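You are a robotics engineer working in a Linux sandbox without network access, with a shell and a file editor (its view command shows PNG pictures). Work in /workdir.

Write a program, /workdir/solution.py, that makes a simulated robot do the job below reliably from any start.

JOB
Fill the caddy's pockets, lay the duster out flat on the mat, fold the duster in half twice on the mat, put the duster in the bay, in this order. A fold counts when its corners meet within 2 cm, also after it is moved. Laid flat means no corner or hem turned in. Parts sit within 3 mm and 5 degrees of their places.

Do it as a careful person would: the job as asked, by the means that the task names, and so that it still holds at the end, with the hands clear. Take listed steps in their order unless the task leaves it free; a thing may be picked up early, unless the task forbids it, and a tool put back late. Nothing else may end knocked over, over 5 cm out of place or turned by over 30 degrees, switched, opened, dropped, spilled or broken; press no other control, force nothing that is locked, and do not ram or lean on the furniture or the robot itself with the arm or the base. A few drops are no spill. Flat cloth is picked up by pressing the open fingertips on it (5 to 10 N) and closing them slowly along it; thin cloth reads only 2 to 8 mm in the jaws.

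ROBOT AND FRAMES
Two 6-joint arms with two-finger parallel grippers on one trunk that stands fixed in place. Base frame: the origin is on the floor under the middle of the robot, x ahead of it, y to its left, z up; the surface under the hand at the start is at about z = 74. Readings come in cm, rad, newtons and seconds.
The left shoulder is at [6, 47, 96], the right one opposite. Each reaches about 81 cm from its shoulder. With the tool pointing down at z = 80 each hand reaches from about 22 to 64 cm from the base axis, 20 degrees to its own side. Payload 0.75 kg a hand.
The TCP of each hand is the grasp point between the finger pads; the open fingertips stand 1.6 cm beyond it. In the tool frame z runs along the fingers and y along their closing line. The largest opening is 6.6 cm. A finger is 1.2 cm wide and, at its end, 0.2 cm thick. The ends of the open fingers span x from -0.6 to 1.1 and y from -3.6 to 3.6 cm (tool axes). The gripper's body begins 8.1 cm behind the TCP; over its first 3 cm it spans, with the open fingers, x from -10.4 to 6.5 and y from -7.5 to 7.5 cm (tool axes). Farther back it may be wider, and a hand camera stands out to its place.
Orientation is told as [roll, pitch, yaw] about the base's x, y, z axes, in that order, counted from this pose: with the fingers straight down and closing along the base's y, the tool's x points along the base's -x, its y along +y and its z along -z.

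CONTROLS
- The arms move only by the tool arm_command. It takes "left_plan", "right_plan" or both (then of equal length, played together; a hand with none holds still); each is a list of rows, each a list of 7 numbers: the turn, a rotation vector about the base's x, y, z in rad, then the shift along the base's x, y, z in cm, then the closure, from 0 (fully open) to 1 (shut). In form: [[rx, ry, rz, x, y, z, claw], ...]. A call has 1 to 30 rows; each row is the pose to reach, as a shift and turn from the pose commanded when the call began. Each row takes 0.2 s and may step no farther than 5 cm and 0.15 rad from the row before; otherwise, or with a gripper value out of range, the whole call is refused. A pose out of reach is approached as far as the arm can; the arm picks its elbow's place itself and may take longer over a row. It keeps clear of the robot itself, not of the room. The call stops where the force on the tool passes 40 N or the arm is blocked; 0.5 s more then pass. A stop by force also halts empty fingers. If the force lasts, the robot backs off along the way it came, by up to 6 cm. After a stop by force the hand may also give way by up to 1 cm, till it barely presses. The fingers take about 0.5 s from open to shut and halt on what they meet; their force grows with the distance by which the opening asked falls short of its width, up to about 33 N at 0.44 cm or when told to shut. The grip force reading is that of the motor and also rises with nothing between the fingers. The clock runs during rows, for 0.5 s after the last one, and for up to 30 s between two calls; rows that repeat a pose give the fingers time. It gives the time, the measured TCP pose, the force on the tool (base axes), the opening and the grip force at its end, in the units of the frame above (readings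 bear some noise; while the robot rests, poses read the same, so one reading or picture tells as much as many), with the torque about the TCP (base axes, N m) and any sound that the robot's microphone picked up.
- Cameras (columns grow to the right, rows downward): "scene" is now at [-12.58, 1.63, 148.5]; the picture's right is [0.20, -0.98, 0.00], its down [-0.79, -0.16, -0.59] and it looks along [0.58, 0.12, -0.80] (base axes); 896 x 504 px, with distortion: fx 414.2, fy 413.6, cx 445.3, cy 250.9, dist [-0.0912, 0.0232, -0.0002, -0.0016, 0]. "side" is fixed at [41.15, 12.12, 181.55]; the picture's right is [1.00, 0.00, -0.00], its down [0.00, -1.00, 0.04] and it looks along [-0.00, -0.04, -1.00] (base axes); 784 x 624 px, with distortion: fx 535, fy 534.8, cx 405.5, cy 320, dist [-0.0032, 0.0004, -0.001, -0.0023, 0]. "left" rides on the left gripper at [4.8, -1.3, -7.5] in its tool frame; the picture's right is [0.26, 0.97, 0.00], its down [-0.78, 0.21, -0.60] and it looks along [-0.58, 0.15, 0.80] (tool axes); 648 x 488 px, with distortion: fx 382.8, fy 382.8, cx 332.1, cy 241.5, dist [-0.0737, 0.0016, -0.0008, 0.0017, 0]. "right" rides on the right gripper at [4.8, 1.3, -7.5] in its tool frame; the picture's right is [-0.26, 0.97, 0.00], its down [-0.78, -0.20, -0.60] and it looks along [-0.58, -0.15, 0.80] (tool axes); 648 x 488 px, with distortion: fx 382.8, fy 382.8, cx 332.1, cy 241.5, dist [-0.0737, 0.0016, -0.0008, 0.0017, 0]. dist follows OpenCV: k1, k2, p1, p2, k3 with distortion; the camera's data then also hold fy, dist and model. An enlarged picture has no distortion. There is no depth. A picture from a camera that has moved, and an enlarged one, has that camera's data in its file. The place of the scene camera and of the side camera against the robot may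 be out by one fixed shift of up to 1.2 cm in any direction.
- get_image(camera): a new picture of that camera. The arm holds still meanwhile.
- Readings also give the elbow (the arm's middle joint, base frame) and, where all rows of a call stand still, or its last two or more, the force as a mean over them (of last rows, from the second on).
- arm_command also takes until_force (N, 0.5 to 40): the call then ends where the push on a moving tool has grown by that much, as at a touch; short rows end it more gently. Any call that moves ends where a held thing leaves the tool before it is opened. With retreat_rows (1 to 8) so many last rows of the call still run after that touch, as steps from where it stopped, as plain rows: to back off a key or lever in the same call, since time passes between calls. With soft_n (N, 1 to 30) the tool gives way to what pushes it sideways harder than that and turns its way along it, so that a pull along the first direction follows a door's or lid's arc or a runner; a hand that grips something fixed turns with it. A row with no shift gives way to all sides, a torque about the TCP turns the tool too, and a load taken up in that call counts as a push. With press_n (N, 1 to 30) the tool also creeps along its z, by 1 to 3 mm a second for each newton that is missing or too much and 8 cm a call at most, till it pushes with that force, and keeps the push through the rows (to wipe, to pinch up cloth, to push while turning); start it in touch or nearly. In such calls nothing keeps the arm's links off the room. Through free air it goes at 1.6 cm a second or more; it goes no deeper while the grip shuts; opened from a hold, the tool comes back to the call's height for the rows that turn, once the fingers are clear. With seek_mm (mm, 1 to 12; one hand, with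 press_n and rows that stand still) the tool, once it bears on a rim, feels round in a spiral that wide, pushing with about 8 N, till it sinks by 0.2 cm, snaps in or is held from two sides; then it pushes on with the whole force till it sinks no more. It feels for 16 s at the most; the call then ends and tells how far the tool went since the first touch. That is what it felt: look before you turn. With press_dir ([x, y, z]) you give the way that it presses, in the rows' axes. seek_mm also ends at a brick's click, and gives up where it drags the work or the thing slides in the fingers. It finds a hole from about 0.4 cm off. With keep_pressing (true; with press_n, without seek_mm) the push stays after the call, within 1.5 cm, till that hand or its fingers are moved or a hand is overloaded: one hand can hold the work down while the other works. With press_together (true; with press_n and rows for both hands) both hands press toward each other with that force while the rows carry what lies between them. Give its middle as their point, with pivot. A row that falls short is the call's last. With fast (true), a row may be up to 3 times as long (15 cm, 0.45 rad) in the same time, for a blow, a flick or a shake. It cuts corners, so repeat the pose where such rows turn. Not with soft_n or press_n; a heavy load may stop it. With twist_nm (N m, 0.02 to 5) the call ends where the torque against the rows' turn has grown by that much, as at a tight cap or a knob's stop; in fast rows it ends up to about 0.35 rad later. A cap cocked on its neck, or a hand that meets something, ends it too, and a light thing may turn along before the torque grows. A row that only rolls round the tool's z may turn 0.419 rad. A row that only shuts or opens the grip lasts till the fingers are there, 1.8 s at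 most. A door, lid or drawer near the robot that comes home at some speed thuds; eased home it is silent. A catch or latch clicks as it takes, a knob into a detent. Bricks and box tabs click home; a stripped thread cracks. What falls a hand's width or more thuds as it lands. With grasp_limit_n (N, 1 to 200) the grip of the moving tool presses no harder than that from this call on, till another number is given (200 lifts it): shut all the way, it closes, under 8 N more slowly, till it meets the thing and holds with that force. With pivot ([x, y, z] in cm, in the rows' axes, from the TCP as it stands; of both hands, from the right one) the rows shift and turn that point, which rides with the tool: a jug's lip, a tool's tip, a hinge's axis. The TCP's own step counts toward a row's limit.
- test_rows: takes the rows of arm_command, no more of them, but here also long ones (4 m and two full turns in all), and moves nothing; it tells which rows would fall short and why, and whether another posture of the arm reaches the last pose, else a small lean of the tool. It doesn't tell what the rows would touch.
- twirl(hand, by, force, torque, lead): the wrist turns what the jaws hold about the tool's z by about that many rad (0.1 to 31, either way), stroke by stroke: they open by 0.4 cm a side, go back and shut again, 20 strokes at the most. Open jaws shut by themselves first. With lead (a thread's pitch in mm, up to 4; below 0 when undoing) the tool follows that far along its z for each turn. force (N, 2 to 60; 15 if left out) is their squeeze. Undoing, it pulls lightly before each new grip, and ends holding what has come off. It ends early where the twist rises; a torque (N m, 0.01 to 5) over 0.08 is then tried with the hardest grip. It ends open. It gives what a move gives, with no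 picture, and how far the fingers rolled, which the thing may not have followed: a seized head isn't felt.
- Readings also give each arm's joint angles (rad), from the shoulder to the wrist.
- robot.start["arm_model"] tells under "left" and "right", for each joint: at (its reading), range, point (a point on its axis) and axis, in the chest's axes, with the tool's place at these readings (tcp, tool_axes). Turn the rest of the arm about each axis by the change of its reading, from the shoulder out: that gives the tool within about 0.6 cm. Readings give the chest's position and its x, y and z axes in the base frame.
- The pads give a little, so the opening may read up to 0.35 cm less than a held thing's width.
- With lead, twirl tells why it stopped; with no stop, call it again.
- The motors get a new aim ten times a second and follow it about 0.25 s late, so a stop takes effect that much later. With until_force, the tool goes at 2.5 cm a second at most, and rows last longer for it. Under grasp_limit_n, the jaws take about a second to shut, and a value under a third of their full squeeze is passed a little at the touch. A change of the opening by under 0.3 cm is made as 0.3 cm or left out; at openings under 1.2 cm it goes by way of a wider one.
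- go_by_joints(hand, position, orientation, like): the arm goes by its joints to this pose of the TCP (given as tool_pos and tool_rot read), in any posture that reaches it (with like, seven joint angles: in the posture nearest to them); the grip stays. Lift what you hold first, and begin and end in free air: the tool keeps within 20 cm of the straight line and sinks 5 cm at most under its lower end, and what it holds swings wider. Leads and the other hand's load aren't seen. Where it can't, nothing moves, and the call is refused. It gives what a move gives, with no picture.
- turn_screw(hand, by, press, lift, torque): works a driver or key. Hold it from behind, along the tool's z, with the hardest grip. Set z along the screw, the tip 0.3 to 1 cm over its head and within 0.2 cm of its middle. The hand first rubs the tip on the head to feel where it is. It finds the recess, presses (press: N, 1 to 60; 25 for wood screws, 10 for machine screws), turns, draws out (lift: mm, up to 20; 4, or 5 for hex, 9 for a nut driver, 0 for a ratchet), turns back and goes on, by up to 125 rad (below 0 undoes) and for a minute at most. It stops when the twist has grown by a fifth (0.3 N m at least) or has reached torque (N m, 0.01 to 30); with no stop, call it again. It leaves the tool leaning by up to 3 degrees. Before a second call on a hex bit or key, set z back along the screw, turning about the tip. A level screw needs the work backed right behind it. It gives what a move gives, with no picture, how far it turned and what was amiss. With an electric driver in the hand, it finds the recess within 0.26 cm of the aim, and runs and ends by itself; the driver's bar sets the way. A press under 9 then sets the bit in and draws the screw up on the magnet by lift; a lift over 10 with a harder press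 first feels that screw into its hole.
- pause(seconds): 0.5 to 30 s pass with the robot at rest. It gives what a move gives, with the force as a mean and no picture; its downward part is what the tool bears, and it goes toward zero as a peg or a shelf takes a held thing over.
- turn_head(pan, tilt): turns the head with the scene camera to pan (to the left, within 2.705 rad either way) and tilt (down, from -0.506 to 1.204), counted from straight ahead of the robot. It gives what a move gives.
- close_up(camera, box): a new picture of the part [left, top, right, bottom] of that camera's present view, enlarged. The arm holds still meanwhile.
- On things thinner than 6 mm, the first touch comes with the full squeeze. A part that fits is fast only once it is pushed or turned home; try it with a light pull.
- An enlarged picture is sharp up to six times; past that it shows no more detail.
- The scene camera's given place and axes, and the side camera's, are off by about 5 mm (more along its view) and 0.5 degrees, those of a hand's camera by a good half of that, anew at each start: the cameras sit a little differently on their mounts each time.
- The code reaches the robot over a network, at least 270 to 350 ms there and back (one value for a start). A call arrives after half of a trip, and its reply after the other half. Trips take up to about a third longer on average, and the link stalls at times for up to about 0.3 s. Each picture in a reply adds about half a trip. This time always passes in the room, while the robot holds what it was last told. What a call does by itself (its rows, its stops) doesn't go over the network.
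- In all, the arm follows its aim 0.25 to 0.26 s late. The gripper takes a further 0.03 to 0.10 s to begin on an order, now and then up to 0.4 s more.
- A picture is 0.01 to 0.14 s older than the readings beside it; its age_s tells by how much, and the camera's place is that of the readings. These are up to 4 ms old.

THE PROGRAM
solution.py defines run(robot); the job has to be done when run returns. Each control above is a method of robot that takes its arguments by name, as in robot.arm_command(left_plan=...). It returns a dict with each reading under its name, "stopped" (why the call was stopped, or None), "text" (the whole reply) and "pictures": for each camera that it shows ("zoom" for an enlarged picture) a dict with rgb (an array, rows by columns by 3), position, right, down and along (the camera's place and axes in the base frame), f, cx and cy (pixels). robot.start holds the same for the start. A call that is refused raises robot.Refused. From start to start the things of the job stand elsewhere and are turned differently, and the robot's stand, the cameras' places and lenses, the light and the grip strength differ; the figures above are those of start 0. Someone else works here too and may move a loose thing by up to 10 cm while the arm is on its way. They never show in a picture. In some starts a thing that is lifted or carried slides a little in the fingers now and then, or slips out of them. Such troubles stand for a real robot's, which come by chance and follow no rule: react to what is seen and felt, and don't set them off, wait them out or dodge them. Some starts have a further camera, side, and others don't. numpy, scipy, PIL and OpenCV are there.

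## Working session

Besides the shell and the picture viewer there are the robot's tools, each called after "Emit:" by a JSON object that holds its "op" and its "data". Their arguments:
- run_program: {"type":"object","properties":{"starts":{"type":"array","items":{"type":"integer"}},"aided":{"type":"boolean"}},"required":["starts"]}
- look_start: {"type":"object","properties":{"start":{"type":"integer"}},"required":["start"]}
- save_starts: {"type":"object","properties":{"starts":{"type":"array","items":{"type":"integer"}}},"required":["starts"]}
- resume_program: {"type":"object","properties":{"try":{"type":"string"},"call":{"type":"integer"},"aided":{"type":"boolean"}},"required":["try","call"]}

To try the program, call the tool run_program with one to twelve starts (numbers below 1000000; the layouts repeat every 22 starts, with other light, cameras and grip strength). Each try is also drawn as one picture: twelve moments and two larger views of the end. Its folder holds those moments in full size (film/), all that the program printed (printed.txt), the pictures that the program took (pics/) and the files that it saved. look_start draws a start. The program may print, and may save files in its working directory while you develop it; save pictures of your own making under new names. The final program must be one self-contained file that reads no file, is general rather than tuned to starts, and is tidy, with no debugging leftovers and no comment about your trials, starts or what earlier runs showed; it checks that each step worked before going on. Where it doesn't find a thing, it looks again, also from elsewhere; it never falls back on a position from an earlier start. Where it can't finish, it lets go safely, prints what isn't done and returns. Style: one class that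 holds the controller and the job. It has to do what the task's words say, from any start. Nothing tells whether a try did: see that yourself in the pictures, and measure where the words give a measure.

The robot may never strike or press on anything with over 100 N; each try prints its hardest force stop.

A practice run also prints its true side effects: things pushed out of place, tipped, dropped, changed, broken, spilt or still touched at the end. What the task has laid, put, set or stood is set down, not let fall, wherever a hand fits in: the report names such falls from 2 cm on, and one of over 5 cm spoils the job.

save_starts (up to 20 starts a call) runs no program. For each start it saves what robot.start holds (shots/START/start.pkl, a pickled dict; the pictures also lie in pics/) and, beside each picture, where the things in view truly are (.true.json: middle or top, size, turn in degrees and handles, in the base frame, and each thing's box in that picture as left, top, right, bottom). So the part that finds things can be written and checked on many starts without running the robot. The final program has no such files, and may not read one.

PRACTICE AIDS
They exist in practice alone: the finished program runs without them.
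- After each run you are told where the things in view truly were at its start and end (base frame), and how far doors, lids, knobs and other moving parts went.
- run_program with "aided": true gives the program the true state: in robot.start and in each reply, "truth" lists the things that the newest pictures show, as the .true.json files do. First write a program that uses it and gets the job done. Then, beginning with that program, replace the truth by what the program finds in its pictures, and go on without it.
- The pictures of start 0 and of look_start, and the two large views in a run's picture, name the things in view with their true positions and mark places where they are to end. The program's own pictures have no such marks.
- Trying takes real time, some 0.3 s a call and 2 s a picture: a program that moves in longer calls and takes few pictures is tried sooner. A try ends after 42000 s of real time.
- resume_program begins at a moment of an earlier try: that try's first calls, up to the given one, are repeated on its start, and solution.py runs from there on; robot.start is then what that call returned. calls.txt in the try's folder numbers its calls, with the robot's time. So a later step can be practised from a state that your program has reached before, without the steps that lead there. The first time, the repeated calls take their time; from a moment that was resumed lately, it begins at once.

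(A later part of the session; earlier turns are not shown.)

```bash
cd /workdir; cat src/d_ctrl.py
```

```text
# ---------------------------------------------------------------- the job

class CaddyJob:
    """The controller of the two arms and the cameras, and the job that they do."""

    def __init__(self, robot):
        self.robot = robot
        self.state = robot.start
        chest = np.array(self.state["chest position"], float)
        self.arms = {hand: arm_shape(self.state["arm_model"][hand], chest, SIDE[hand]) for hand in SIDE}
        self.aim = {hand: self.reading(hand) for hand in SIDE}
        self.gap = {hand: self.state[hand + "_opening"] for hand in SIDE}
        self.frame = {name: view_of(picture) for name, picture in self.state["pictures"].items()}
        self.scene_fix = (np.eye(3), np.zeros(3))
        self.shots = {hand: [] for hand in SIDE}
        self.mat = None
        self.caddy = None
        self.found = {}
        self.laid = None

    # ------------------------------------------------------------ moving

    def call(self, control, **arguments):
        reply = getattr(self.robot, control)(**arguments)
        if "left_tool_pos" in reply:
            self.state = reply
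        return reply

    def note(self, text):
        print(text)

    def reading(self, hand):
        return (np.array(self.state[hand + "_tool_pos"], float),
                Rotation.from_euler("xyz", self.state[hand + "_tool_rot"]).as_matrix() @ DOWNWARD)

    def pose(self, hand):
        """Where the tool really is."""
        return true_pose(self.arms[hand], *self.reading(hand))

    def goal(self, hand):
        """Where the tool is told to be; it trails this by friction and load."""
        return true_pose(self.arms[hand], *self.aim[hand])

    def opening(self, hand):
        return self.state[hand + "_opening"]

    def travel(self, paths, speed=18.0, rows=1, rest=0, **options):
        """Lead hands through waypoints (place, axes, gap); None keeps a value. True unless stopped."""
        route = [{hand: (*self.goal(hand), self.gap[hand]) for hand in paths}]
        for points in zip(*paths.values()):
            ends = {hand: [old if new is None else new for old, new in zip(route[-1][hand], (*point, None, None, None))]
                    for hand, point in zip(paths, points)}
            route += rows_between(self.arms, route[-1], ends, speed * ROW_TIME, 0.13, rows)
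        plan, last = [], {hand: (*self.aim[hand], self.gap[hand]) for hand in paths}
        for row in route[1:]:
            ends = {hand: (*motor_pose(self.arms[hand], place, axes), gap) for hand, (place, axes, gap) in row.items()}
            plan += rows_between(self.arms, last, ends, 4.9, 0.146, 1)
            last = ends
        plan += plan[-1:] * rest
        return all(self.play(plan[first:first + 30], options) for first in range(0, len(plan), 30))

    def play(self, rows, options):
        plans = {hand + "_plan": [] for hand in rows[0]}
        for row in rows:
            for hand, (place, axes, gap) in row.items():
                change = np.r_[turn_of(axes @ self.aim[hand][1].T), place - self.aim[hand][0]]
                plans[hand + "_plan"].append([*change.tolist(), float(np.clip(1 - gap / FULL_GAP, 0, 1))])
        reply = self.call("arm_command", **plans, **options)
        stopped = reply["stopped"] or "out of reach" in reply["text"]
        for hand, (place, axes, gap) in rows[-1].items():
            self.aim[hand] = self.reading(hand) if stopped else (place, axes)
            self.gap[hand] = gap
        return not stopped

    def move(self, hand, place=None, axes=None, gap=None, **options):
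        return self.travel({hand: [(place, axes, gap)]}, **options)

    def shift(self, hand, offset, **options):
        return self.move(hand, self.goal(hand)[0] + offset, **options)

    def steer(self, hand, pose, **options):
        """Go to a pose, adding what the tool now lacks of its command."""
        now, goal = self.pose(hand), self.goal(hand)
        return self.move(hand, goal[0] + pose[0] - now[0], pose[1] @ now[1].T @ goal[1], rest=1, **options)

    def settle(self, hand, place, axes, within=0.1, tries=4):
        """Make up for friction and sag till the tool is at the pose."""
        for _ in range(tries):
            now = self.pose(hand)
            if norm(place - now[0]) < within and norm(turn_of(axes @ now[1].T)) < within / 6:
                return
            self.steer(hand, (place, axes))

    def leaning(self, hand, place, yaw=None, least=0.0, spare=1.2):
        """The most upright tool with this yaw (or facing outward) that reaches the place, or None."""
        arm = self.arms[hand]
        yaw = heading(place - arm.shoulder) if yaw is None else yaw
        for lean in np.arange(least, 1.45, 0.03):
            if reaches(arm, place, tool_axes(yaw, lean), spare):
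                return tool_axes(yaw, lean)
        return None

    def park(self, *hands):
        """Take hands up and out of the scene camera's view of the table."""
        paths = {}
        for hand in hands:
            place, axes = self.goal(hand)
            home = self.arms[hand].shoulder + [24.0, 6.0 * SIDE[hand], 6.0]
            above = np.r_[place[:2], max(place[2], TABLE + 15)]
            paths[hand] = [(above, axes), (home, tool_axes(0.0), FULL_GAP)]
        self.travel(paths, speed=22)

    # ------------------------------------------------------------ looking

    def grab(self, camera, box=None):
        if box is None:
            self.frame[camera] = view_of(self.call("get_image", camera=camera)["pictures"][camera])
            return self.frame[camera]
        return view_of(self.call("close_up", camera=camera, box=box)["pictures"]["zoom"])

    def levelled(self, view):
        rotation, shift = self.scene_fix
        return posed(view, view.place + shift, rotation @ view.axes)

    def scene(self, points=None):
        """A picture of the scene camera: all of its view, or enlarged round these points."""
        if points is None:
            return self.levelled(self.grab("scene"))
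        whole = self.levelled(self.frame["scene"])
        pixels = project(whole, points).reshape(-1, 2)
        size = np.array(whole.rgb.shape[1::-1])
        low = np.clip(pixels.min(0), 0, size - 40)
        high = np.clip(pixels.max(0), low + 39, size)
        return self.levelled(self.grab("scene", [int(value) for value in np.r_[low, high]]))

    def shoot(self, hand):
        return Bag(view=self.grab(hand), reading=self.reading(hand))

    def glance(self, hand):
        return hand_view(self.arms[hand], self.shoot(hand))

    # ------------------------------------------------------------ calibrating

    def find_table(self):
        """Face the mat and level the scene camera on it."""
        for pan, tilt in ((-0.1, 0.9), (0.4, 0.8), (-0.6, 0.8), (0.0, 0.6)):
            self.call("turn_head", pan=pan, tilt=tilt)
            self.call("pause", seconds=0.5)
            self.mat = find_mat(self.scene())
            if self.mat is None:
                continue
            view = self.scene(at_height(square(self.mat.centre, 22), 0.0))
            found = align_to_mat(view, self.mat, at_height(self.mat.centre, 0.0), True)
            if found:
                self.scene_fix = (found[0].axes @ view.axes.T, found[0].place - view.place)
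                return True
        return False

    def mat_viewpoints(self, hand, count):
        """Poses, as unlike one another as can be, from which the hand's camera sees the mat."""
        arm, rng, poses = self.arms[hand], np.random.default_rng(0), []
        for _ in range(4000):
            place = at_height(self.mat.centre + rng.uniform([-22, -40], [12, 40]), rng.uniform(17, 27))
            axes = tool_axes(heading(place - arm.shoulder) + rng.uniform(-1.3, 1.3), rng.uniform(-0.3, 0.7))
            sight = axes @ [-0.45, 0, 0.89]
            spot = place[:2] - sight[:2] * (place[2] - TABLE + 3) / sight[2]
            if (np.abs(spot - self.mat.centre).max() < 14 and place[0] > 27 and place[1] * SIDE[hand] > -14
                    and reaches(arm, place, axes, 1.5)):
                poses.append((place, axes))
        angles = np.array([inverse(arm, *pose) for pose in poses]) * [2, 1, 1, 1, 1, 0.6]
        chosen = [int(norm(angles - np.median(angles, 0)).argmin())]
        while len(chosen) < count:
            chosen.append(int(norm(angles[:, None] - angles[chosen]).min(1).argmax()))
        order = chosen[:1]
        while len(order) < count:
            order.append(min(set(chosen) - set(order), key=lambda k: norm(angles[k] - angles[order[-1]])))
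        return [poses[k] for k in order]

    def refit_arm(self, hand):
        """Find the joint offsets, base shift and camera mount that explain all pictures of the mat."""
        arm, shots = self.arms[hand], self.shots[hand]
        doubt = np.repeat([0.04, 0.04, 0.9, 0.3, 0.006], 3)

        def residuals(errors):
            parts = [errors / doubt]
            for shot in shots:
                view = hand_view(arm, shot, errors)
                parts += [turn_of(view.axes @ shot.true.axes.T) / 0.0015, (view.place - shot.true.place) / 0.06]
            return np.concatenate(parts)

        fit = least_squares(residuals, arm.errors, loss="soft_l1", f_scale=2.0, x_scale=doubt)
        arm.errors = fit.x
        return float(np.median(np.abs(fit.fun[15:])))

    def calibrate(self, hand):
        arm = self.arms[hand]
        for place, axes in self.mat_viewpoints(hand, 8):
            self.move(hand, place, axes, FULL_GAP, speed=22, rest=3)
            shot = self.shoot(hand)
            found = align_to_mat(hand_view(arm, shot), self.mat, self.pose(hand)[0], len(self.shots[hand]) < 3)
            if found:
                shot.true = found[0]
                self.shots[hand].append(shot)
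                spread = self.refit_arm(hand)
        return len(self.shots[hand]) >= 5 and spread < 1.5
```

```bash
cd /workdir; cat src/e_caddy.py
```

```text
    # ------------------------------------------------------------ finding the parts

    def pocket_pose(self, part):
        return placed(self.caddy, [*part.pocket, FLOOR]), self.caddy[1]

    def is_seated(self, part):
        if part.name not in self.found:
            return False
        away, angle = mismatch(part, self.found[part.name], self.pocket_pose(part))
        return away < 0.3 and angle < 0.09

    def recognise(self, view, part):
        """The part's pose in a picture, or None: in its pocket, where it was, standing, or fallen."""
        best = Bag(pose=None, quality=0.0)
        for pose in (self.pocket_pose(part), self.found.get(part.name)):
            if pose:
                best = max(best, fit_part([view], part, pose, reaches=(0.5, 0.25, 0.1)), key=lambda fit: fit.quality)
        for fallen in (False, True):
            if best.quality < 0.42:
                fit = find_part(view, part, self.mat, fallen)
                best = fit if fit.quality > best.quality + 0.1 else best
        return best.pose if best.quality > 0.27 else None

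    def survey(self):
        """Find the caddy and the parts with the scene camera. True if the caddy is there."""
        for half in ([25, 26], [32, 50]):
            view = self.scene(np.vstack([at_height(square(self.mat.centre + [-1, -36], half), z) for z in (0, 9)]))
            fit = fit_caddy(view, self.caddy) if self.caddy else None
            if fit is None or fit.quality < 0.4:
                fit = find_caddy(view, self.mat)
            if fit.quality < 0.3:
                continue
            self.caddy = fit.pose
            found = {part.name: self.recognise(view, part) for part in PARTS}
            self.found = {name: pose for name, pose in found.items() if pose}
            if len(self.found) == len(PARTS):
                break
        return self.caddy is not None

    # ------------------------------------------------------------ planning

    def blocks(self, besides=None):
        """All that stands on the bench, as blocks (pose, half widths, height)."""
        parts = [part for part in PARTS if part.name in self.found and part is not besides]
        return [(self.found[part.name], part.half, part.height) for part in parts] + caddy_blocks(self.caddy)

    def room(self, pose, gap, blocks):
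        """How far the gripper keeps from the blocks; below zero where it can't be at all."""
        points = body(*pose, gap)
        return clearance(points, blocks) if self.is_clear(*pose, gap) and points[:, 2].min() > TABLE + 0.1 else -1.0

    def pose_cost(self, hand, pose, gap, blocks):
        """How awkward a pose is for the arm and among the blocks; infinite if it won't do."""
        arm = self.arms[hand]
        room = self.room(pose, gap, blocks) if reaches(arm, *pose, 1.5) else -1.0
        if room < 0.15 or not reaches(arm, pose[0] + 3 * UP, pose[1]):
            return np.inf
        stretch = norm(pose[0] - arm.hand * pose[1][:, 2] - arm.shoulder)
        return (np.arccos(np.clip(-pose[1][2, 2], -1, 1)) + 0.6 * max(1.6 - room, 0) ** 2 + 0.08 * max(stretch - 55, 0)
                + 0.5 * max(0.6 - inverse(arm, *pose)[4], 0))

    def plan_move(self, hand, part, targets, skews=(0.0,)):
        """The easiest grip that takes the part from where it is to one of the target poses, or None.

        With skews the fingers may also close askew on a box, and turn it into line.
        """
        blocks, source, best = self.blocks(part), self.found[part.name], None
        for grip, width in grips(part):
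            gap = min(width + 2.2, FULL_GAP)
            put, target = min(((self.pose_cost(hand, joined(target, grip), width + 1.0, blocks), target)
                               for target in targets), key=itemgetter(0))
            if put == np.inf:
                continue
            for spin, skew in product(spins(part), skews):
                take = joined((spin[0], about_z(skew) @ spin[1]), grip)
                cost = put + 2 * abs(skew) + self.pose_cost(hand, joined(source, take), gap, blocks)
                if cost < (best.cost if best else np.inf):
                    best = Bag(hand=hand, part=part, take=take, grip=grip, width=width, gap=gap, target=target,
                               cost=cost, rim=0.0)
        return best

    def plan_seating(self, part):
        plan = self.plan_move(RIGHT, part, [joined(self.pocket_pose(part), spin) for spin in spins(part)])
        if plan:
            plan.rim = RIM - FLOOR
        return plan

    def plan_aside(self, part, hands):
        """A move to a free spot near the right arm: upright if that can be, else turned so that it can."""
        spots = self.mat.centre + np.mgrid[-14:13:2.0, -29:-5:2.0].reshape(2, -1).T
        shoulder, pose = self.arms[RIGHT].shoulder[:2], self.found[part.name]
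        crowd = cdist(spots, [other[0][:2] for other in self.found.values()]).min(1)
        free = block_distance(within(self.caddy, at_height(spots, 1.0)), CADDY_HALF, CADDY_HEIGHT)
        costs = 0.25 * np.abs(norm(spots - shoulder) - 42) + np.maximum(32 - spots[:, 0], 0) - np.minimum(crowd, 12)
        spots = spots[np.argsort(costs + 100 * (free < 5))]
        for hand, upright in product(hands, (True, False)):
            for spot in spots[:40:8]:
                if upright:
                    targets = [joined((at_height(spot, 0.0), np.eye(3)), spin) for spin in spins(part, 24)]
                elif pose[1][2, 2] < 0.9:
                    axes = about_z(heading(shoulder - spot) - heading(pose[1][:, 2])) @ pose[1]
                    lying = at_height(spot, pose[0][2] - TABLE) - axes @ (part.height / 2 * UP), axes
                    targets = [joined(lying, spin) for spin in spins(part)]
                else:
                    break
                plan = self.plan_move(hand, part, targets, (0, -0.2, 0.2, -0.4, 0.4, -0.6, 0.6) if len(part.half) > 1 else (0,))
                if plan:
                    return plan
        return None

    def plan_next(self, loose):
        """Seat a part, front row first; or set it, or else its nearest neighbour, where it can be gripped."""
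        row = [part for part in loose if part.pocket[0] == loose[0].pocket[0]]
        others = sorted(loose[1:], key=lambda other: norm(self.found[other.name][0] - self.found[row[0].name][0]))
        plans = chain(map(self.plan_seating, row), (self.plan_aside(part, [RIGHT]) for part in row + others[:2]),
                      (self.plan_aside(part, [LEFT]) for part in row), map(self.plan_seating, loose[len(row):]))
        return next(filter(None, plans), None)

    # ------------------------------------------------------------ moving the parts

    def ferry(self, hand, pose, gap, blocks, load=np.zeros((0, 3))):
        """Go up, across and down to a pose, as low as the hand and its load stay clear."""
        start, points = self.goal(hand), np.vstack([hull_of(gap), load])
        for level in np.arange(max(start[0][2], pose[0][2]), TABLE + 40, 1.5):
            ends = [(np.r_[place[:2], level], axes, gap) for place, axes in (start, pose)]
            rows = [row[hand] for row in rows_between(self.arms, *({hand: end} for end in ends), 2.0, 0.2, 2)]
            if level > TABLE + 22 or all(self.is_clear(*row) and placed(row, points)[:, 2].min() > TABLE + 2
                                         and clearance(placed(row, points), blocks) > 1.5 for row in rows):
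                break
        return self.travel({hand: [ends[0][:2], ends[1], pose]}, speed=16, rest=2)

    def pick(self, plan):
        """Look at the part from close by and grip it. Its pose in the tool's frame, or None."""
        hand, part, blocks = plan.hand, plan.part, self.blocks(plan.part)
        source = self.found[part.name]
        place, axes = joined(source, plan.take)
        back = (TABLE + 12.5 - place[2]) / axes[2, 2] * axes[:, 2]
        if not self.ferry(hand, (place + back, axes), plan.gap, self.blocks()):
            return None
        for share, doubt in ((0.45, 1.6), (0.0, 0.8)):
            fit = fit_part([self.glance(hand)], part, source, reaches=(doubt, doubt / 2, 0.25, 0.1))
            if fit.quality < 0.25 or norm(fit.pose[0] - source[0]) > doubt:
                return None
            source = fit.pose
            place, axes = joined(source, plan.take)
            if self.room((place, axes), plan.gap, blocks) < 0:
                return None
            self.steer(hand, (place + share * back, axes), speed=10)
        self.settle(hand, place, axes, 0.15, 3)
        self.move(hand, gap=0.0, rest=2)
        if not -0.45 < self.opening(hand) - plan.width < 0.25:
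            return None
        held = joined(undone(self.pose(hand)), source)
        return held[0] * [1, 0, 1], undone(plan.grip)[1]

    def check_hold(self, plan, view, held):
        """The held part's pose in the tool's frame as the hand's camera sees it, or None."""
        if not -0.75 < self.opening(plan.hand) - plan.width < 0.3:
            return None
        tool, doubt = self.pose(plan.hand), np.array([0.02, 0.2, 0.02, 0.6, 0.05, 0.6])
        fit = fit_part([view], plan.part, joined(tool, held), doubt, (0.5, 0.25, 0.1), tool[1])
        self.note(f"held {fit.quality:.2f} {joined(undone(tool), fit.pose)[0] - held[0]} {np.degrees(turn_of(joined(undone(tool), fit.pose)[1] @ held[1].T))}")
        return joined(undone(tool), fit.pose) if fit.quality > 0.2 else held

    def put(self, plan, held):
        """Carry the held part over its target, line it up by sight, and set it down. True if it sank home."""
        hand, part, target = plan.hand, plan.part, plan.target
        hover = plan.rim + 0.6
        place, axes = joined(target, undone(held))
        self.ferry(hand, (place + (hover + 1.5) * UP, axes), 0.0, self.blocks(part), placed(held, part.points[::7]))
        for attempt in range(3):
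            for above in (hover + 0.4, hover):
                view = self.glance(hand)
                held = self.check_hold(plan, view, held)
                if held is None:
                    return False
                if plan.rim:
                    fit = fit_caddy(view, self.caddy)
                    self.note(f"caddy {fit.quality:.2f} {fit.pose[0] - self.caddy[0]} {np.degrees(turn_of(fit.pose[1] @ self.caddy[1].T))[2]:.2f}")
                    target = joined(fit.pose, joined(undone(self.caddy), plan.target))
                place, axes = joined(target, undone(held))
                self.line_up(hand, (place + above * UP, axes), held[0])
            self.shift(hand, -(hover + 0.1) * UP, speed=3, rest=1)
            left = self.pose(hand)[0][2] - place[2]
            self.note(f"down {self.pose(hand)[0] - place} F {self.state[hand + '_wrist_force']}")
            if left < 0.9:
                self.shift(hand, -max(left, 0.1) * UP, speed=3, rest=1)
                self.note(f"home {self.pose(hand)[0] - place} F {self.state[hand + '_wrist_force']}")
                return True
            self.shift(hand, (hover + 1.2) * UP, speed=6, rest=2)
        return False

    def line_up(self, hand, pose, point):
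        """Nudge the tool till a point that rides with it is right over its place."""
        for _ in range(6):
            self.steer(hand, pose, speed=6)
            miss = placed(self.pose(hand), point) - placed(pose, point)
            self.note(f"  miss {miss} {np.degrees(turn_of(self.pose(hand)[1] @ pose[1].T))}")
            if norm(miss[:2]) < 0.08 and abs(miss[2]) < 0.3:
                break

    def move_part(self, plan):
        held = self.pick(plan)
        if held and self.put(plan, held):
            self.found[plan.part.name] = plan.target
        self.move(plan.hand, gap=plan.width + 1.0, rest=1)
        self.park(plan.hand)

    def fill_caddy(self):
        """Seat the parts one by one, looking anew before each. True once all sit in their pockets."""
        for _ in range(3 * len(PARTS)):
            if not self.survey():
                return False
            loose = [part for part in PARTS if not self.is_seated(part)]
            if not loose:
                return True
            plan = self.plan_next([part for part in loose if part.name in self.found])
            if plan is None:
                return False
            self.move_part(plan)
        return False
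```

```bash
cd /workdir; cat src/b_cloth.py; cat src/f_duster.py
```

```text
# ---------------------------------------------------------------- the duster

CLOTH = 29.3
OUTLINE_STEP = 0.25
CORNER_WEIGHTS = [4.0, 0.8, -0.9, -3.0, -2.0, 1.9, -3.2]


def yellowness(view):
    red, green, blue = np.moveaxis(colours(view).smooth, -1, 0)
    return (np.minimum(red, green) - blue - 1.5 * np.maximum(0.68 * red - green, 0)) / (red + green + blue + 25)


def find_duster(view, mat):
    """The largest yellow patch on the bench, as an even, counter-clockwise outline on the table."""
    score = yellowness(view)
    bench = np.zeros(score.shape, np.uint8)
    rim = np.linspace(square(mat.centre, [25, 62]), np.roll(square(mat.centre, [25, 62]), -1, 0), 12, axis=1)
    cv2.fillPoly(bench, [project(view, at_height(rim.reshape(-1, 2), 1.0)).astype(np.int32)], 1)
    labels, count = ndimage.label((score > 0.16) & (bench > 0))
    if not count:
        return None
    patch = labels == np.bincount(labels[labels > 0]).argmax()
    mask = ndimage.binary_dilation(patch, iterations=4) & (score > 0.45 * np.median(score[patch]))
    pixels = max(cv2.findContours(mask.astype(np.uint8), cv2.RETR_EXTERNAL, cv2.CHAIN_APPROX_NONE)[0], key=len)[:, 0]
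    spots = ndimage.gaussian_filter1d(on_level(view, pixels, 0.2)[:, :2], 1.5, axis=0, mode="wrap")
    area = cv2.contourArea(spots.astype(np.float32), True)
    if abs(area) < 60:
        return None
    spots = np.vstack([spots, spots[:1]])[::int(np.sign(area))]
    run = np.r_[0, np.cumsum(norm(np.diff(spots, axis=0)))]
    outline = np.stack([np.interp(np.arange(0, run[-1], OUTLINE_STEP), run, row) for row in spots.T], -1)
    moments = cv2.moments(outline.astype(np.float32))
    return Bag(outline=outline, area=abs(area), view=view, whole=bool(in_picture(view, pixels).all()),
               centre=np.array([moments["m10"], moments["m01"]]) / moments["m00"])


def depth_in(outline, points):
    """How far plane points lie inside an outline; below zero outside."""
    flat = np.reshape(points, (-1, 2))
    distances = cdist(flat, outline)
    nearest = distances.argmin(1)
    inward = across(np.roll(outline, -2, 0) - np.roll(outline, 2, 0))[nearest]
    return (distances.min(1) * np.sign(np.sum((flat - outline[nearest]) * inward, -1))).reshape(np.shape(points)[:-1])


def bends(outline, reach):
    """How far the outline turns left at each point, between chords of this length."""
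    steps = int(round(reach / OUTLINE_STEP))
    before, after = outline - np.roll(outline, steps, 0), np.roll(outline, -steps, 0) - outline
    return np.arctan2(np.sum(across(before) * after, -1), np.sum(before * after, -1))


def bulge(outline, first, last):
    """How far the outline strays from its chord between two of its points."""
    run = np.roll(outline, -first, 0)[:(last - first) % len(outline) + 1]
    return float(np.abs((run - run[0]) @ across(unit(run[-1] - run[0]))).max())


def cloth_near(duster, spot, radius, step):
    """Pixels of the cloth round a spot, clear of its outline."""
    offsets = np.mgrid[-radius:radius:step, -radius:radius:step].reshape(2, -1).T
    points = spot + offsets[norm(offsets) < radius]
    depth = depth_in(duster.outline, points)
    return project(duster.view, at_height(points[depth >= min(0.35, depth.max())], 0.2))


def outline_tips(duster, laid):
    """The points of the outline, each with the odds that it is one of the duster's own corners.

    A corner is crisp and evenly lit, and lies far from where the duster was last held. The end of
    a fold is blunt, has a grey sheen, or has an inner edge running into it.
    """
    outline, smooth = duster.outline, colours(duster.view).smooth
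    light = cv2.GaussianBlur(np.log(smooth[..., 0] + smooth[..., 1] + 10), (0, 0), 0.6)
    slope, yellow = np.hypot(*np.gradient(light)), yellowness(duster.view)
    whole = cloth_near(duster, duster.centre, 20, 0.7)
    plain_slope, plain_yellow = (np.median(sample(image, whole, 0)) for image in (slope, yellow))
    trailing = np.zeros(len(outline)) if laid is None else cdist(outline, np.linspace(*laid, 30)).min(1)
    fine, middle = bends(outline, 0.5), bends(outline, 2.0)
    sharp = bends(outline, 0.75) + middle
    tips = []
    for index in np.nonzero((sharp == ndimage.maximum_filter1d(sharp, 19, mode="wrap")) & (middle > 0.5))[0]:
        close, wide = (cloth_near(duster, outline[index], radius, 0.2) for radius in (2.0, 4.0))
        rough = np.ptp(np.percentile(sample(light, wide, 0), [3, 97]))
        signs = [min(fine[index], 1.3), min(middle[index], 1.6),
                 np.log(np.percentile(sample(slope, close, 0), 97) / plain_slope + 0.01),
                 1 - np.percentile(sample(yellow, close, 0), 5) / plain_yellow, rough,
                 trailing[index] / max(trailing.max(), 1), 1]
        tips.append(Bag(index=int(index), spot=outline[index], rough=rough, signs=signs,
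                        odds=float(1 / (1 + np.exp(-np.dot(CORNER_WEIGHTS, signs))))))
    return tips


def pair_merit(duster, a, b):
    """What a pass from two tips is worth: most when they are the ends of one hem."""
    length = norm(a.spot - b.spot)
    strays = min(bulge(duster.outline, a.index, b.index), bulge(duster.outline, b.index, a.index))
    hem = np.exp(-(strays / 2.0) ** 2) * min(length / 27, 1) ** 2 * (length < CLOTH + 2)
    both, neither = a.odds * b.odds, (1 - a.odds) * (1 - b.odds)
    return (both * (0.85 + 0.15 * hem if length < CLOTH + 2 else 0.55)
            + (1 - both - neither) * (0.3 + 0.4 * hem) + neither * 0.15)


def fit_rectangle(outline):
    """The rectangle that follows most of an outline, and how far the outline strays from it."""
    centre, size, angle = cv2.minAreaRect(outline.astype(np.float32))
    yaw = wrap(np.radians(angle), np.pi / 2)
    size = size if abs(wrap(np.radians(angle), np.pi)) <= np.pi / 4 else size[::-1]

    def outside(a):
        return (np.abs((outline - a[:2]) @ about_z(a[4])[:2, :2]) - a[2:4]).max(1)

    a = least_squares(outside, np.r_[centre, np.array(size) / 2, yaw], loss="soft_l1", f_scale=0.15).x
    ideal = square(a[:2], a[2:4], a[4])
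    corners = np.array([outline[(outline @ toward(a[4] + (k + 0.5) * np.pi / 2)).argmax()] for k in range(4)])
    return Bag(centre=a[:2], size=2 * a[2:4], yaw=a[4], corners=corners, blunt=norm(corners - ideal),
               stray=float(np.abs(outside(a)).max()))


def has_shape(shape, depth, width, within):
    """Whether a fitted rectangle is a whole one of about this size along x and along y."""
    return bool(np.abs(shape.size - [depth, width]).max() < within and shape.stray < within
                and shape.blunt.max() < 1.3 * within)

    # ------------------------------------------------------------ handling cloth

    def tip(self, hand):
        place, axes = self.pose(hand)
        return place + tip_offset(axes)

    def is_clear(self, place, axes, gap):
        """Whether the gripper keeps off the table, the robot's deck and the back of the bench."""
        points = body(place, axes, gap)
        x, height = points[:, 0], points[:, 2] - TABLE
        base = min(norm(points[:, :2] - arm.shoulder[:2]).min() for arm in self.arms.values())
        return not (np.any(height[16:] < 0.7) or np.any((x < 18.3) & (height < 9.5)) or base < 11.8
                    or np.any((x > self.mat.centre[0] + 22 + 0.3 * height) & (height < 28)))

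    def stance(self, hand, spot, yaw, lean=0.0, gap=4.5):
        """A pose with level fingertips at the spot, leaning as near to the given angle as can be."""
        for tried in sorted(np.arange(-0.5, 0.78, 0.06), key=lambda angle: abs(angle - lean)):
            pose = tip_pose(spot, tool_axes(yaw, tried))
            if reaches(self.arms[hand], *pose) and self.is_clear(*pose, gap):
                return pose
        return None

    def reaching(self, hand, spot, height, yaw, lean=0.0):
        """A pose with the fingertips at the spot, tilted away from the shoulder as far as needed."""
        spot = at_height(spot, height)
        hinge = np.r_[-across(unit((spot - self.arms[hand].shoulder)[:2])), 0]
        for tilt in np.arange(0, 1.3, 0.03):
            pose = tip_pose(spot, turn(tilt * hinge) @ tool_axes(yaw, lean))
            if reaches(self.arms[hand], *pose):
                break
        return pose

    def carry(self, paths, speed=14.0, **options):
        """Lead the fingertips through waypoints (spot, height, yaw, lean)."""
        return self.travel({hand: [self.reaching(hand, *point) for point in path] for hand, path in paths.items()},
                           speed=speed, **options)

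    def correct(self, poses, deeper=0.0):
        """Add what the tools lack of these poses to their command."""
        paths = {}
        for hand, (place, axes) in poses.items():
            now, goal = self.pose(hand), self.goal(hand)
            paths[hand] = [(goal[0] + place - now[0] - deeper * UP, axes @ now[1].T @ goal[1])]
        self.travel(paths, speed=6, rest=1)

    def come_down(self, poses, gap, clear=8.0):
        """Bring open fingers over these poses, and gently down into them."""
        paths = {}
        for hand, (place, axes) in poses.items():
            start = self.goal(hand)[0]
            paths[hand] = [(np.r_[start[:2], max(start[2], place[2] + clear)],), (place + clear * UP, axes, gap),
                           (place + 1.5 * UP,)]
        self.travel(paths, rest=1)
        self.correct(poses, -0.6)
        self.correct(poses)

    def gather(self, hands, slide=np.zeros(3), **options):
        """Shut the fingers slowly along the cloth."""
        paths = {}
        for hand in hands:
            place, gap = self.goal(hand)[0], self.gap[hand]
            steps = [gap] * (4 if options else 1) + list(np.arange(gap - 0.65, 1.6, -0.65)) + [1.3, 0.55, 0.0]
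            paths[hand] = [(place + slide * (1 - step / gap), None, step) for step in steps]
        self.travel(paths, **options)

    def holds_cloth(self, hand):
        return self.opening(hand) > 0.08

    def take_up(self, hands):
        """Raise a pinch a little, and grip anew where the fingers have jammed short of full force."""
        low = {hand: self.pose(hand)[0] for hand in hands}
        self.travel({hand: [(self.goal(hand)[0] + 2.8 * UP,)] for hand in hands}, speed=8, rest=1)
        for hand in hands:
            self.aim[hand][0][2] = self.reading(hand)[0][2] + 0.7
        for _ in range(3):
            weak = [hand for hand in hands if self.holds_cloth(hand) and self.state[hand + "_grasp_force"] < 12]
            if not weak:
                break
            self.travel({hand: [(low[hand] + 0.3 * UP,), (), (None, None, 1.3), (None, None, 0.0), self.goal(hand)]
                         for hand in weak}, rest=1)

    def pinch(self, poses, gap=4.5, inward=None):
        """Press the open fingertips on the cloth and pinch it up. True if every hand has it.

        A hand that comes up empty tries again, a little nearer to the inward point if one is given.
        """
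        empty = dict(poses)
        for _ in range(3):
            self.come_down(empty, gap)
            self.gather(empty, press_n=4, press_dir=[0, 0, -1])
            self.take_up(empty)
            empty = {hand: (place if inward is None else place + np.r_[1.2 * unit(inward - place[:2]), 0], axes)
                     for hand, (place, axes) in empty.items() if not self.holds_cloth(hand)}
            if not empty:
                break
        return all(map(self.holds_cloth, poses))

    def smooth_out(self, hands, sweep):
        """Set a pinch down and open the fingers along the cloth, so that it lies flat again."""
        self.correct({hand: (self.pose(hand)[0] + (TABLE + 0.15 - self.tip(hand)[2]) * UP, self.pose(hand)[1])
                      for hand in hands}, 0.3)
        self.travel({hand: [(self.goal(hand)[0] + np.r_[sweep, 0], None, 4.5)] for hand in hands}, rows=4, rest=1)
        self.park(*hands)

    def let_go(self, hands, sweep=np.zeros(2)):
        """Open the fingers and draw them out of the cloth."""
        paths = {}
        for hand in hands:
            place = self.goal(hand)[0]
            paths[hand] = [(None, None, 2.2), (place + np.r_[sweep, 0.5], None, 3.2), (place + np.r_[1.3 * sweep, 7],)]
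        self.travel(paths, speed=8)
        self.park(*hands)

    # ------------------------------------------------------------ opening the duster

    def see_duster(self):
        """The duster's outline from an enlarged picture, looking round for it if need be."""
        region = square(self.mat.centre + [0, 4], [23, 29])
        for _ in range(3):
            duster = find_duster(self.scene(at_height(region, 0.0)), self.mat)
            if duster and duster.whole:
                return duster
            duster = find_duster(self.scene(), self.mat)
            if duster:
                region = square(duster.centre, 27)
        return duster

    def work_centre(self):
        """The place on the mat for the open duster that both arms reach best."""
        room = MAT_HALF - CLOTH / 2 - 1.5
        return np.clip([44.0, 0.0], self.mat.centre - room, self.mat.centre + room)

    def pinch_near(self, hand, duster, tip, yaw, lean, within):
        """The best pinch at an outline's tip with both fingertips well on the cloth, and its cost."""
        offsets = np.mgrid[-7:7.1:0.35, -7:7.1:0.35].reshape(2, -1).T
        middles = tip.spot + offsets[depth_in(duster.outline, tip.spot + offsets) > 1.2]
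        parallax = np.clip(4 * tip.rough - 0.6, 0, 1.5) * unit(tip.spot - duster.view.place[:2])
        options = []
        for change in np.linspace(-within, within, 13):
            ends = square([0, 0], [1.05, 2.25], yaw + change)
            depth = depth_in(duster.outline, middles + np.vstack([ends, ends + parallax])[:, None]).min(0)
            costs = norm(middles - tip.spot) + 6 * np.maximum(0.7 - depth, 0)
            if len(costs):
                options.append((costs.min() + 1.2 * abs(change), middles[costs.argmin()], yaw + change))
        for cost, middle, facing in sorted(options, key=lambda option: option[0]):
            pose = self.stance(hand, at_height(middle, 0.3), facing, lean)
            if pose:
                return Bag(pose=pose, cost=cost, yaw=facing)
        return None

    def pinch_pair(self, duster, tips):
        """Pinches for both hands at two tips of the outline, facing one another, or None."""
        line = np.pi / 2 + wrap(heading(tips[LEFT].spot - tips[RIGHT].spot) - np.pi / 2)
        if abs(line - np.pi / 2) > 1.9:
            return None
        for lean in (0.3, 0.7):
            grips = {hand: self.pinch_near(hand, duster, tips[hand], line - np.pi * (hand == LEFT), lean, 1.5)
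                     for hand in SIDE}
            if not all(grips.values()):
                return None
            if cdist(*(body(*grip.pose, 4.5) for grip in grips.values())).min() > 3:
                return grips
        return None

    def best_pair(self, duster, tips):
        """The best two-handed pass that the arms can make, or None."""
        pairs = [(pair_merit(duster, a, b), a, b) for a, b in permutations(tips, 2) if norm(a.spot - b.spot) > 14]
        best = None
        for merit, a, b in sorted(pairs, key=lambda pair: -pair[0])[:24]:
            grips = self.pinch_pair(duster, {LEFT: a, RIGHT: b}) if best is None or merit > best.merit else None
            if grips:
                merit -= 0.02 * sum(max(grip.cost - 3.5, 0) for grip in grips.values())
                if best is None or merit > best.merit:
                    best = Bag(merit=merit, grips=grips, way=np.sign((duster.centre - a.spot) @ across(a.spot - b.spot)))
        return best

    def best_single(self, duster, tips):
        """The tip that is most likely a corner, as a hand and its pinch."""
        for tip in sorted(tips, key=lambda tip: -tip.odds - 0.02 * norm(tip.spot - duster.centre)):
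            for hand in SIDE:
                grip = self.pinch_near(hand, duster, tip, heading(tip.spot - self.arms[hand].shoulder[:2]), 0.0, 1.5)
                if grip:
                    return hand, grip
        return None

    def hold_apart(self, centre, width, height, line=np.pi / 2):
        """Waypoints for both hands at the ends of a level line."""
        lean = float(np.interp(width, [12, 22], [0.75, 0.3]))
        return {hand: (np.asarray(centre) + SIDE[hand] * width / 2 * toward(line), height,
                       line - np.pi * (hand == LEFT), lean) for hand in SIDE}

    def carry_apart(self, lines, **options):
        lines = [self.hold_apart(*line) for line in lines]
        return self.carry({hand: [line[hand] for line in lines] for hand in SIDE}, **options)

    def hand_span(self):
        return float(norm(self.tip(LEFT) - self.tip(RIGHT)))

    def hang_between(self, centre, width, height, **options):
        """Lift what both hands hold, and swing it square to the robot."""
        left, right = self.tip(LEFT)[:2], self.tip(RIGHT)[:2]
        start, twist = (left + right) / 2, wrap(heading(left - right) - np.pi / 2)
        self.carry_apart([(start + part ** 2 * (centre - start), width, part * height,
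                           np.pi / 2 + twist * (1 - part ** 2)) for part in np.linspace(0.25, 1, 4)], **options)

    def pull_taut(self, centre, width, height):
        """Draw the hands apart till the cloth holds them back."""
        while width < 42 and width - self.hand_span() < 1.7 and all(map(self.holds_cloth, SIDE)):
            width += 2.0
            self.carry_apart([(centre, width, height)], rest=1)
        return self.hand_span() + 0.8

    def spread(self, duster, plan):
        """Hang the duster between two pinches and lay it down on the mat, moving along x."""
        if not self.pinch({hand: grip.pose for hand, grip in plan.grips.items()}, inward=duster.centre):
            self.smooth_out(SIDE, [0, 0])
            return
        centre, width, way = self.work_centre(), self.hand_span() + 0.8, np.array([plan.way, 0])
        self.hang_between(centre - 8 * way, width, 30.0)
        width = self.pull_taut(centre - 8 * way, width, 30.0)
        end = centre + (CLOTH / 2 - 4.8) * way
        self.carry_apart([(end - 29 * way, width, 30.0)], rest=3)
        self.carry_apart([(end - back * way, width, height) for back, height in ((26.5, 24.5), (2, 3.0), (0, 1.0))])
        self.smooth_out(SIDE, 2.6 * way)
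        self.laid = [end + [0, side * width / 2] for side in (1, -1)]

    def trail(self, duster, hand, grip):
        """Hang the duster from one pinch, so that it untwists, and trail it across the mat."""
        if not self.pinch({hand: grip.pose}, inward=duster.centre):
            self.park(hand)
            return
        start, end = self.work_centre() + {LEFT: [[-1, -14], [-6, 22]], RIGHT: [[13, 6], [-12, -12]]}[hand]
        yaw = heading(start - self.arms[hand].shoulder[:2])
        self.carry({hand: [(self.tip(hand), 15.0, grip.yaw), ((self.tip(hand)[:2] + start) / 2, 38.0, yaw),
                           (start, 40.0, yaw)]}, speed=16)
        self.carry({hand: [(start + part * (end - start), height, yaw)
                           for part, height in ((0.1, 32.0), (0.9, 4.5), (1.0, 1.5))]})
        self.smooth_out([hand], 1.5 * unit(end - start))
        self.laid = [end, end]

    def open_further(self, duster, afresh):
        """One pass toward a flat duster: between both hands, or, afresh, from one."""
        tips = outline_tips(duster, self.laid)
        plan = None if afresh else self.best_pair(duster, tips)
        single = None if plan else self.best_single(duster, tips)
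        if plan:
            self.spread(duster, plan)
        elif single:
            self.trail(duster, *single)

    # ------------------------------------------------------------ folding

    def is_on_mat(self, shape):
        return bool(np.abs((shape.corners - self.mat.centre) @ about_z(self.mat.yaw)[:2, :2]).max() < MAT_HALF)

    def first_fold_pinches(self, shape):
        """Pinches at both ends of the flat duster's middle line, or None if it doesn't lie right."""
        if not (has_shape(shape, CLOTH, CLOTH, 1.0) and self.is_on_mat(shape) and abs(shape.yaw) < 0.35):
            return None
        far_left, near_left, near_right, far_right = shape.corners
        ends = {}
        for hand, far, near in ((LEFT, far_left, near_left), (RIGHT, far_right, near_right)):
            slack = np.clip(CLOTH - 0.2 - norm(far - near), 0, 1) * np.sign(self.laid[0][0] - shape.centre[0])
            ends[hand] = (far + near) / 2 + (0.2 + slack / 2) * unit(far - near)
        line = heading(ends[LEFT] - ends[RIGHT])
        poses = {hand: self.stance(hand, at_height(ends[hand] - 2.2 * SIDE[hand] * toward(line), 0.3),
                                   line - np.pi * (hand == LEFT), 0.3) for hand in SIDE}
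        return poses if all(poses.values()) else None

    def fold_lengthwise(self, poses):
        """Hang the duster from its middle line and lay it down with the crease toward the robot."""
        if not self.pinch(poses):
            self.smooth_out(SIDE, [0, 0])
            return
        width = self.hand_span() + 0.8
        end = np.array([np.clip(42, *(self.mat.centre[0] + np.array([-8, 8]))) - 6.0, self.work_centre()[1]])
        self.hang_between(end + [16, 0], width, 16.0, speed=10, rest=3)
        self.carry_apart([(end + [back, 0], width, height) for back, height in ((12, 12.5), (2, 3.3), (0, 1.2))], speed=10)
        self.let_go(SIDE, np.array([-3.0, 0]))
        self.laid = [end + [0, side * width / 2] for side in (1, -1)]

    def fold_across(self, shape):
        """Fold the strip in half toward the caddy.

        A pinch takes only the upper layer, except at the crease. So a ridge is raised there first;
        it runs across both layers, and the fingers then close on it at the strip's middle.
        """
        hand = LEFT if shape.centre[1] > 3 else RIGHT
        out = toward(shape.yaw)
        middle = shape.centre + 0.4 * across(out)
        crease = self.stance(hand, at_height(middle - (shape.size[0] / 2 - 1.7) * out, 0.3), shape.yaw, gap=6.5)
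        ridge = self.stance(hand, at_height(middle, 0.45), shape.yaw)
        if not (crease and ridge and self.pinch({hand: crease}, 6.5)):
            self.park(hand)
            return
        self.travel({hand: [(crease[0] + 4 * UP,), (crease[0] + 0.3 * UP,), (None, None, 2.0), (crease[0] + 6 * UP,)]}, speed=7)
        self.come_down({hand: ridge}, 4.5, 5.0)
        self.gather([hand])
        self.take_up([hand])
        if self.opening(hand) < 0.34:
            self.smooth_out([hand], [0, 0])
            return
        end = np.array([middle[0], self.work_centre()[1] - 12])
        self.carry({hand: [(middle, 11.0, shape.yaw), (end + [0, 15], 16.0, 0.0)]}, speed=10, rest=3)
        self.carry({hand: [(end + [0, back], height, 0.0) for back, height in ((11, 12.5), (2, 3.8), (0, 1.5))]}, speed=10)
        self.let_go([hand], np.array([0, -3.0]))
        self.laid = [end + [side * CLOTH / 4, 0] for side in (1, -1)]
```

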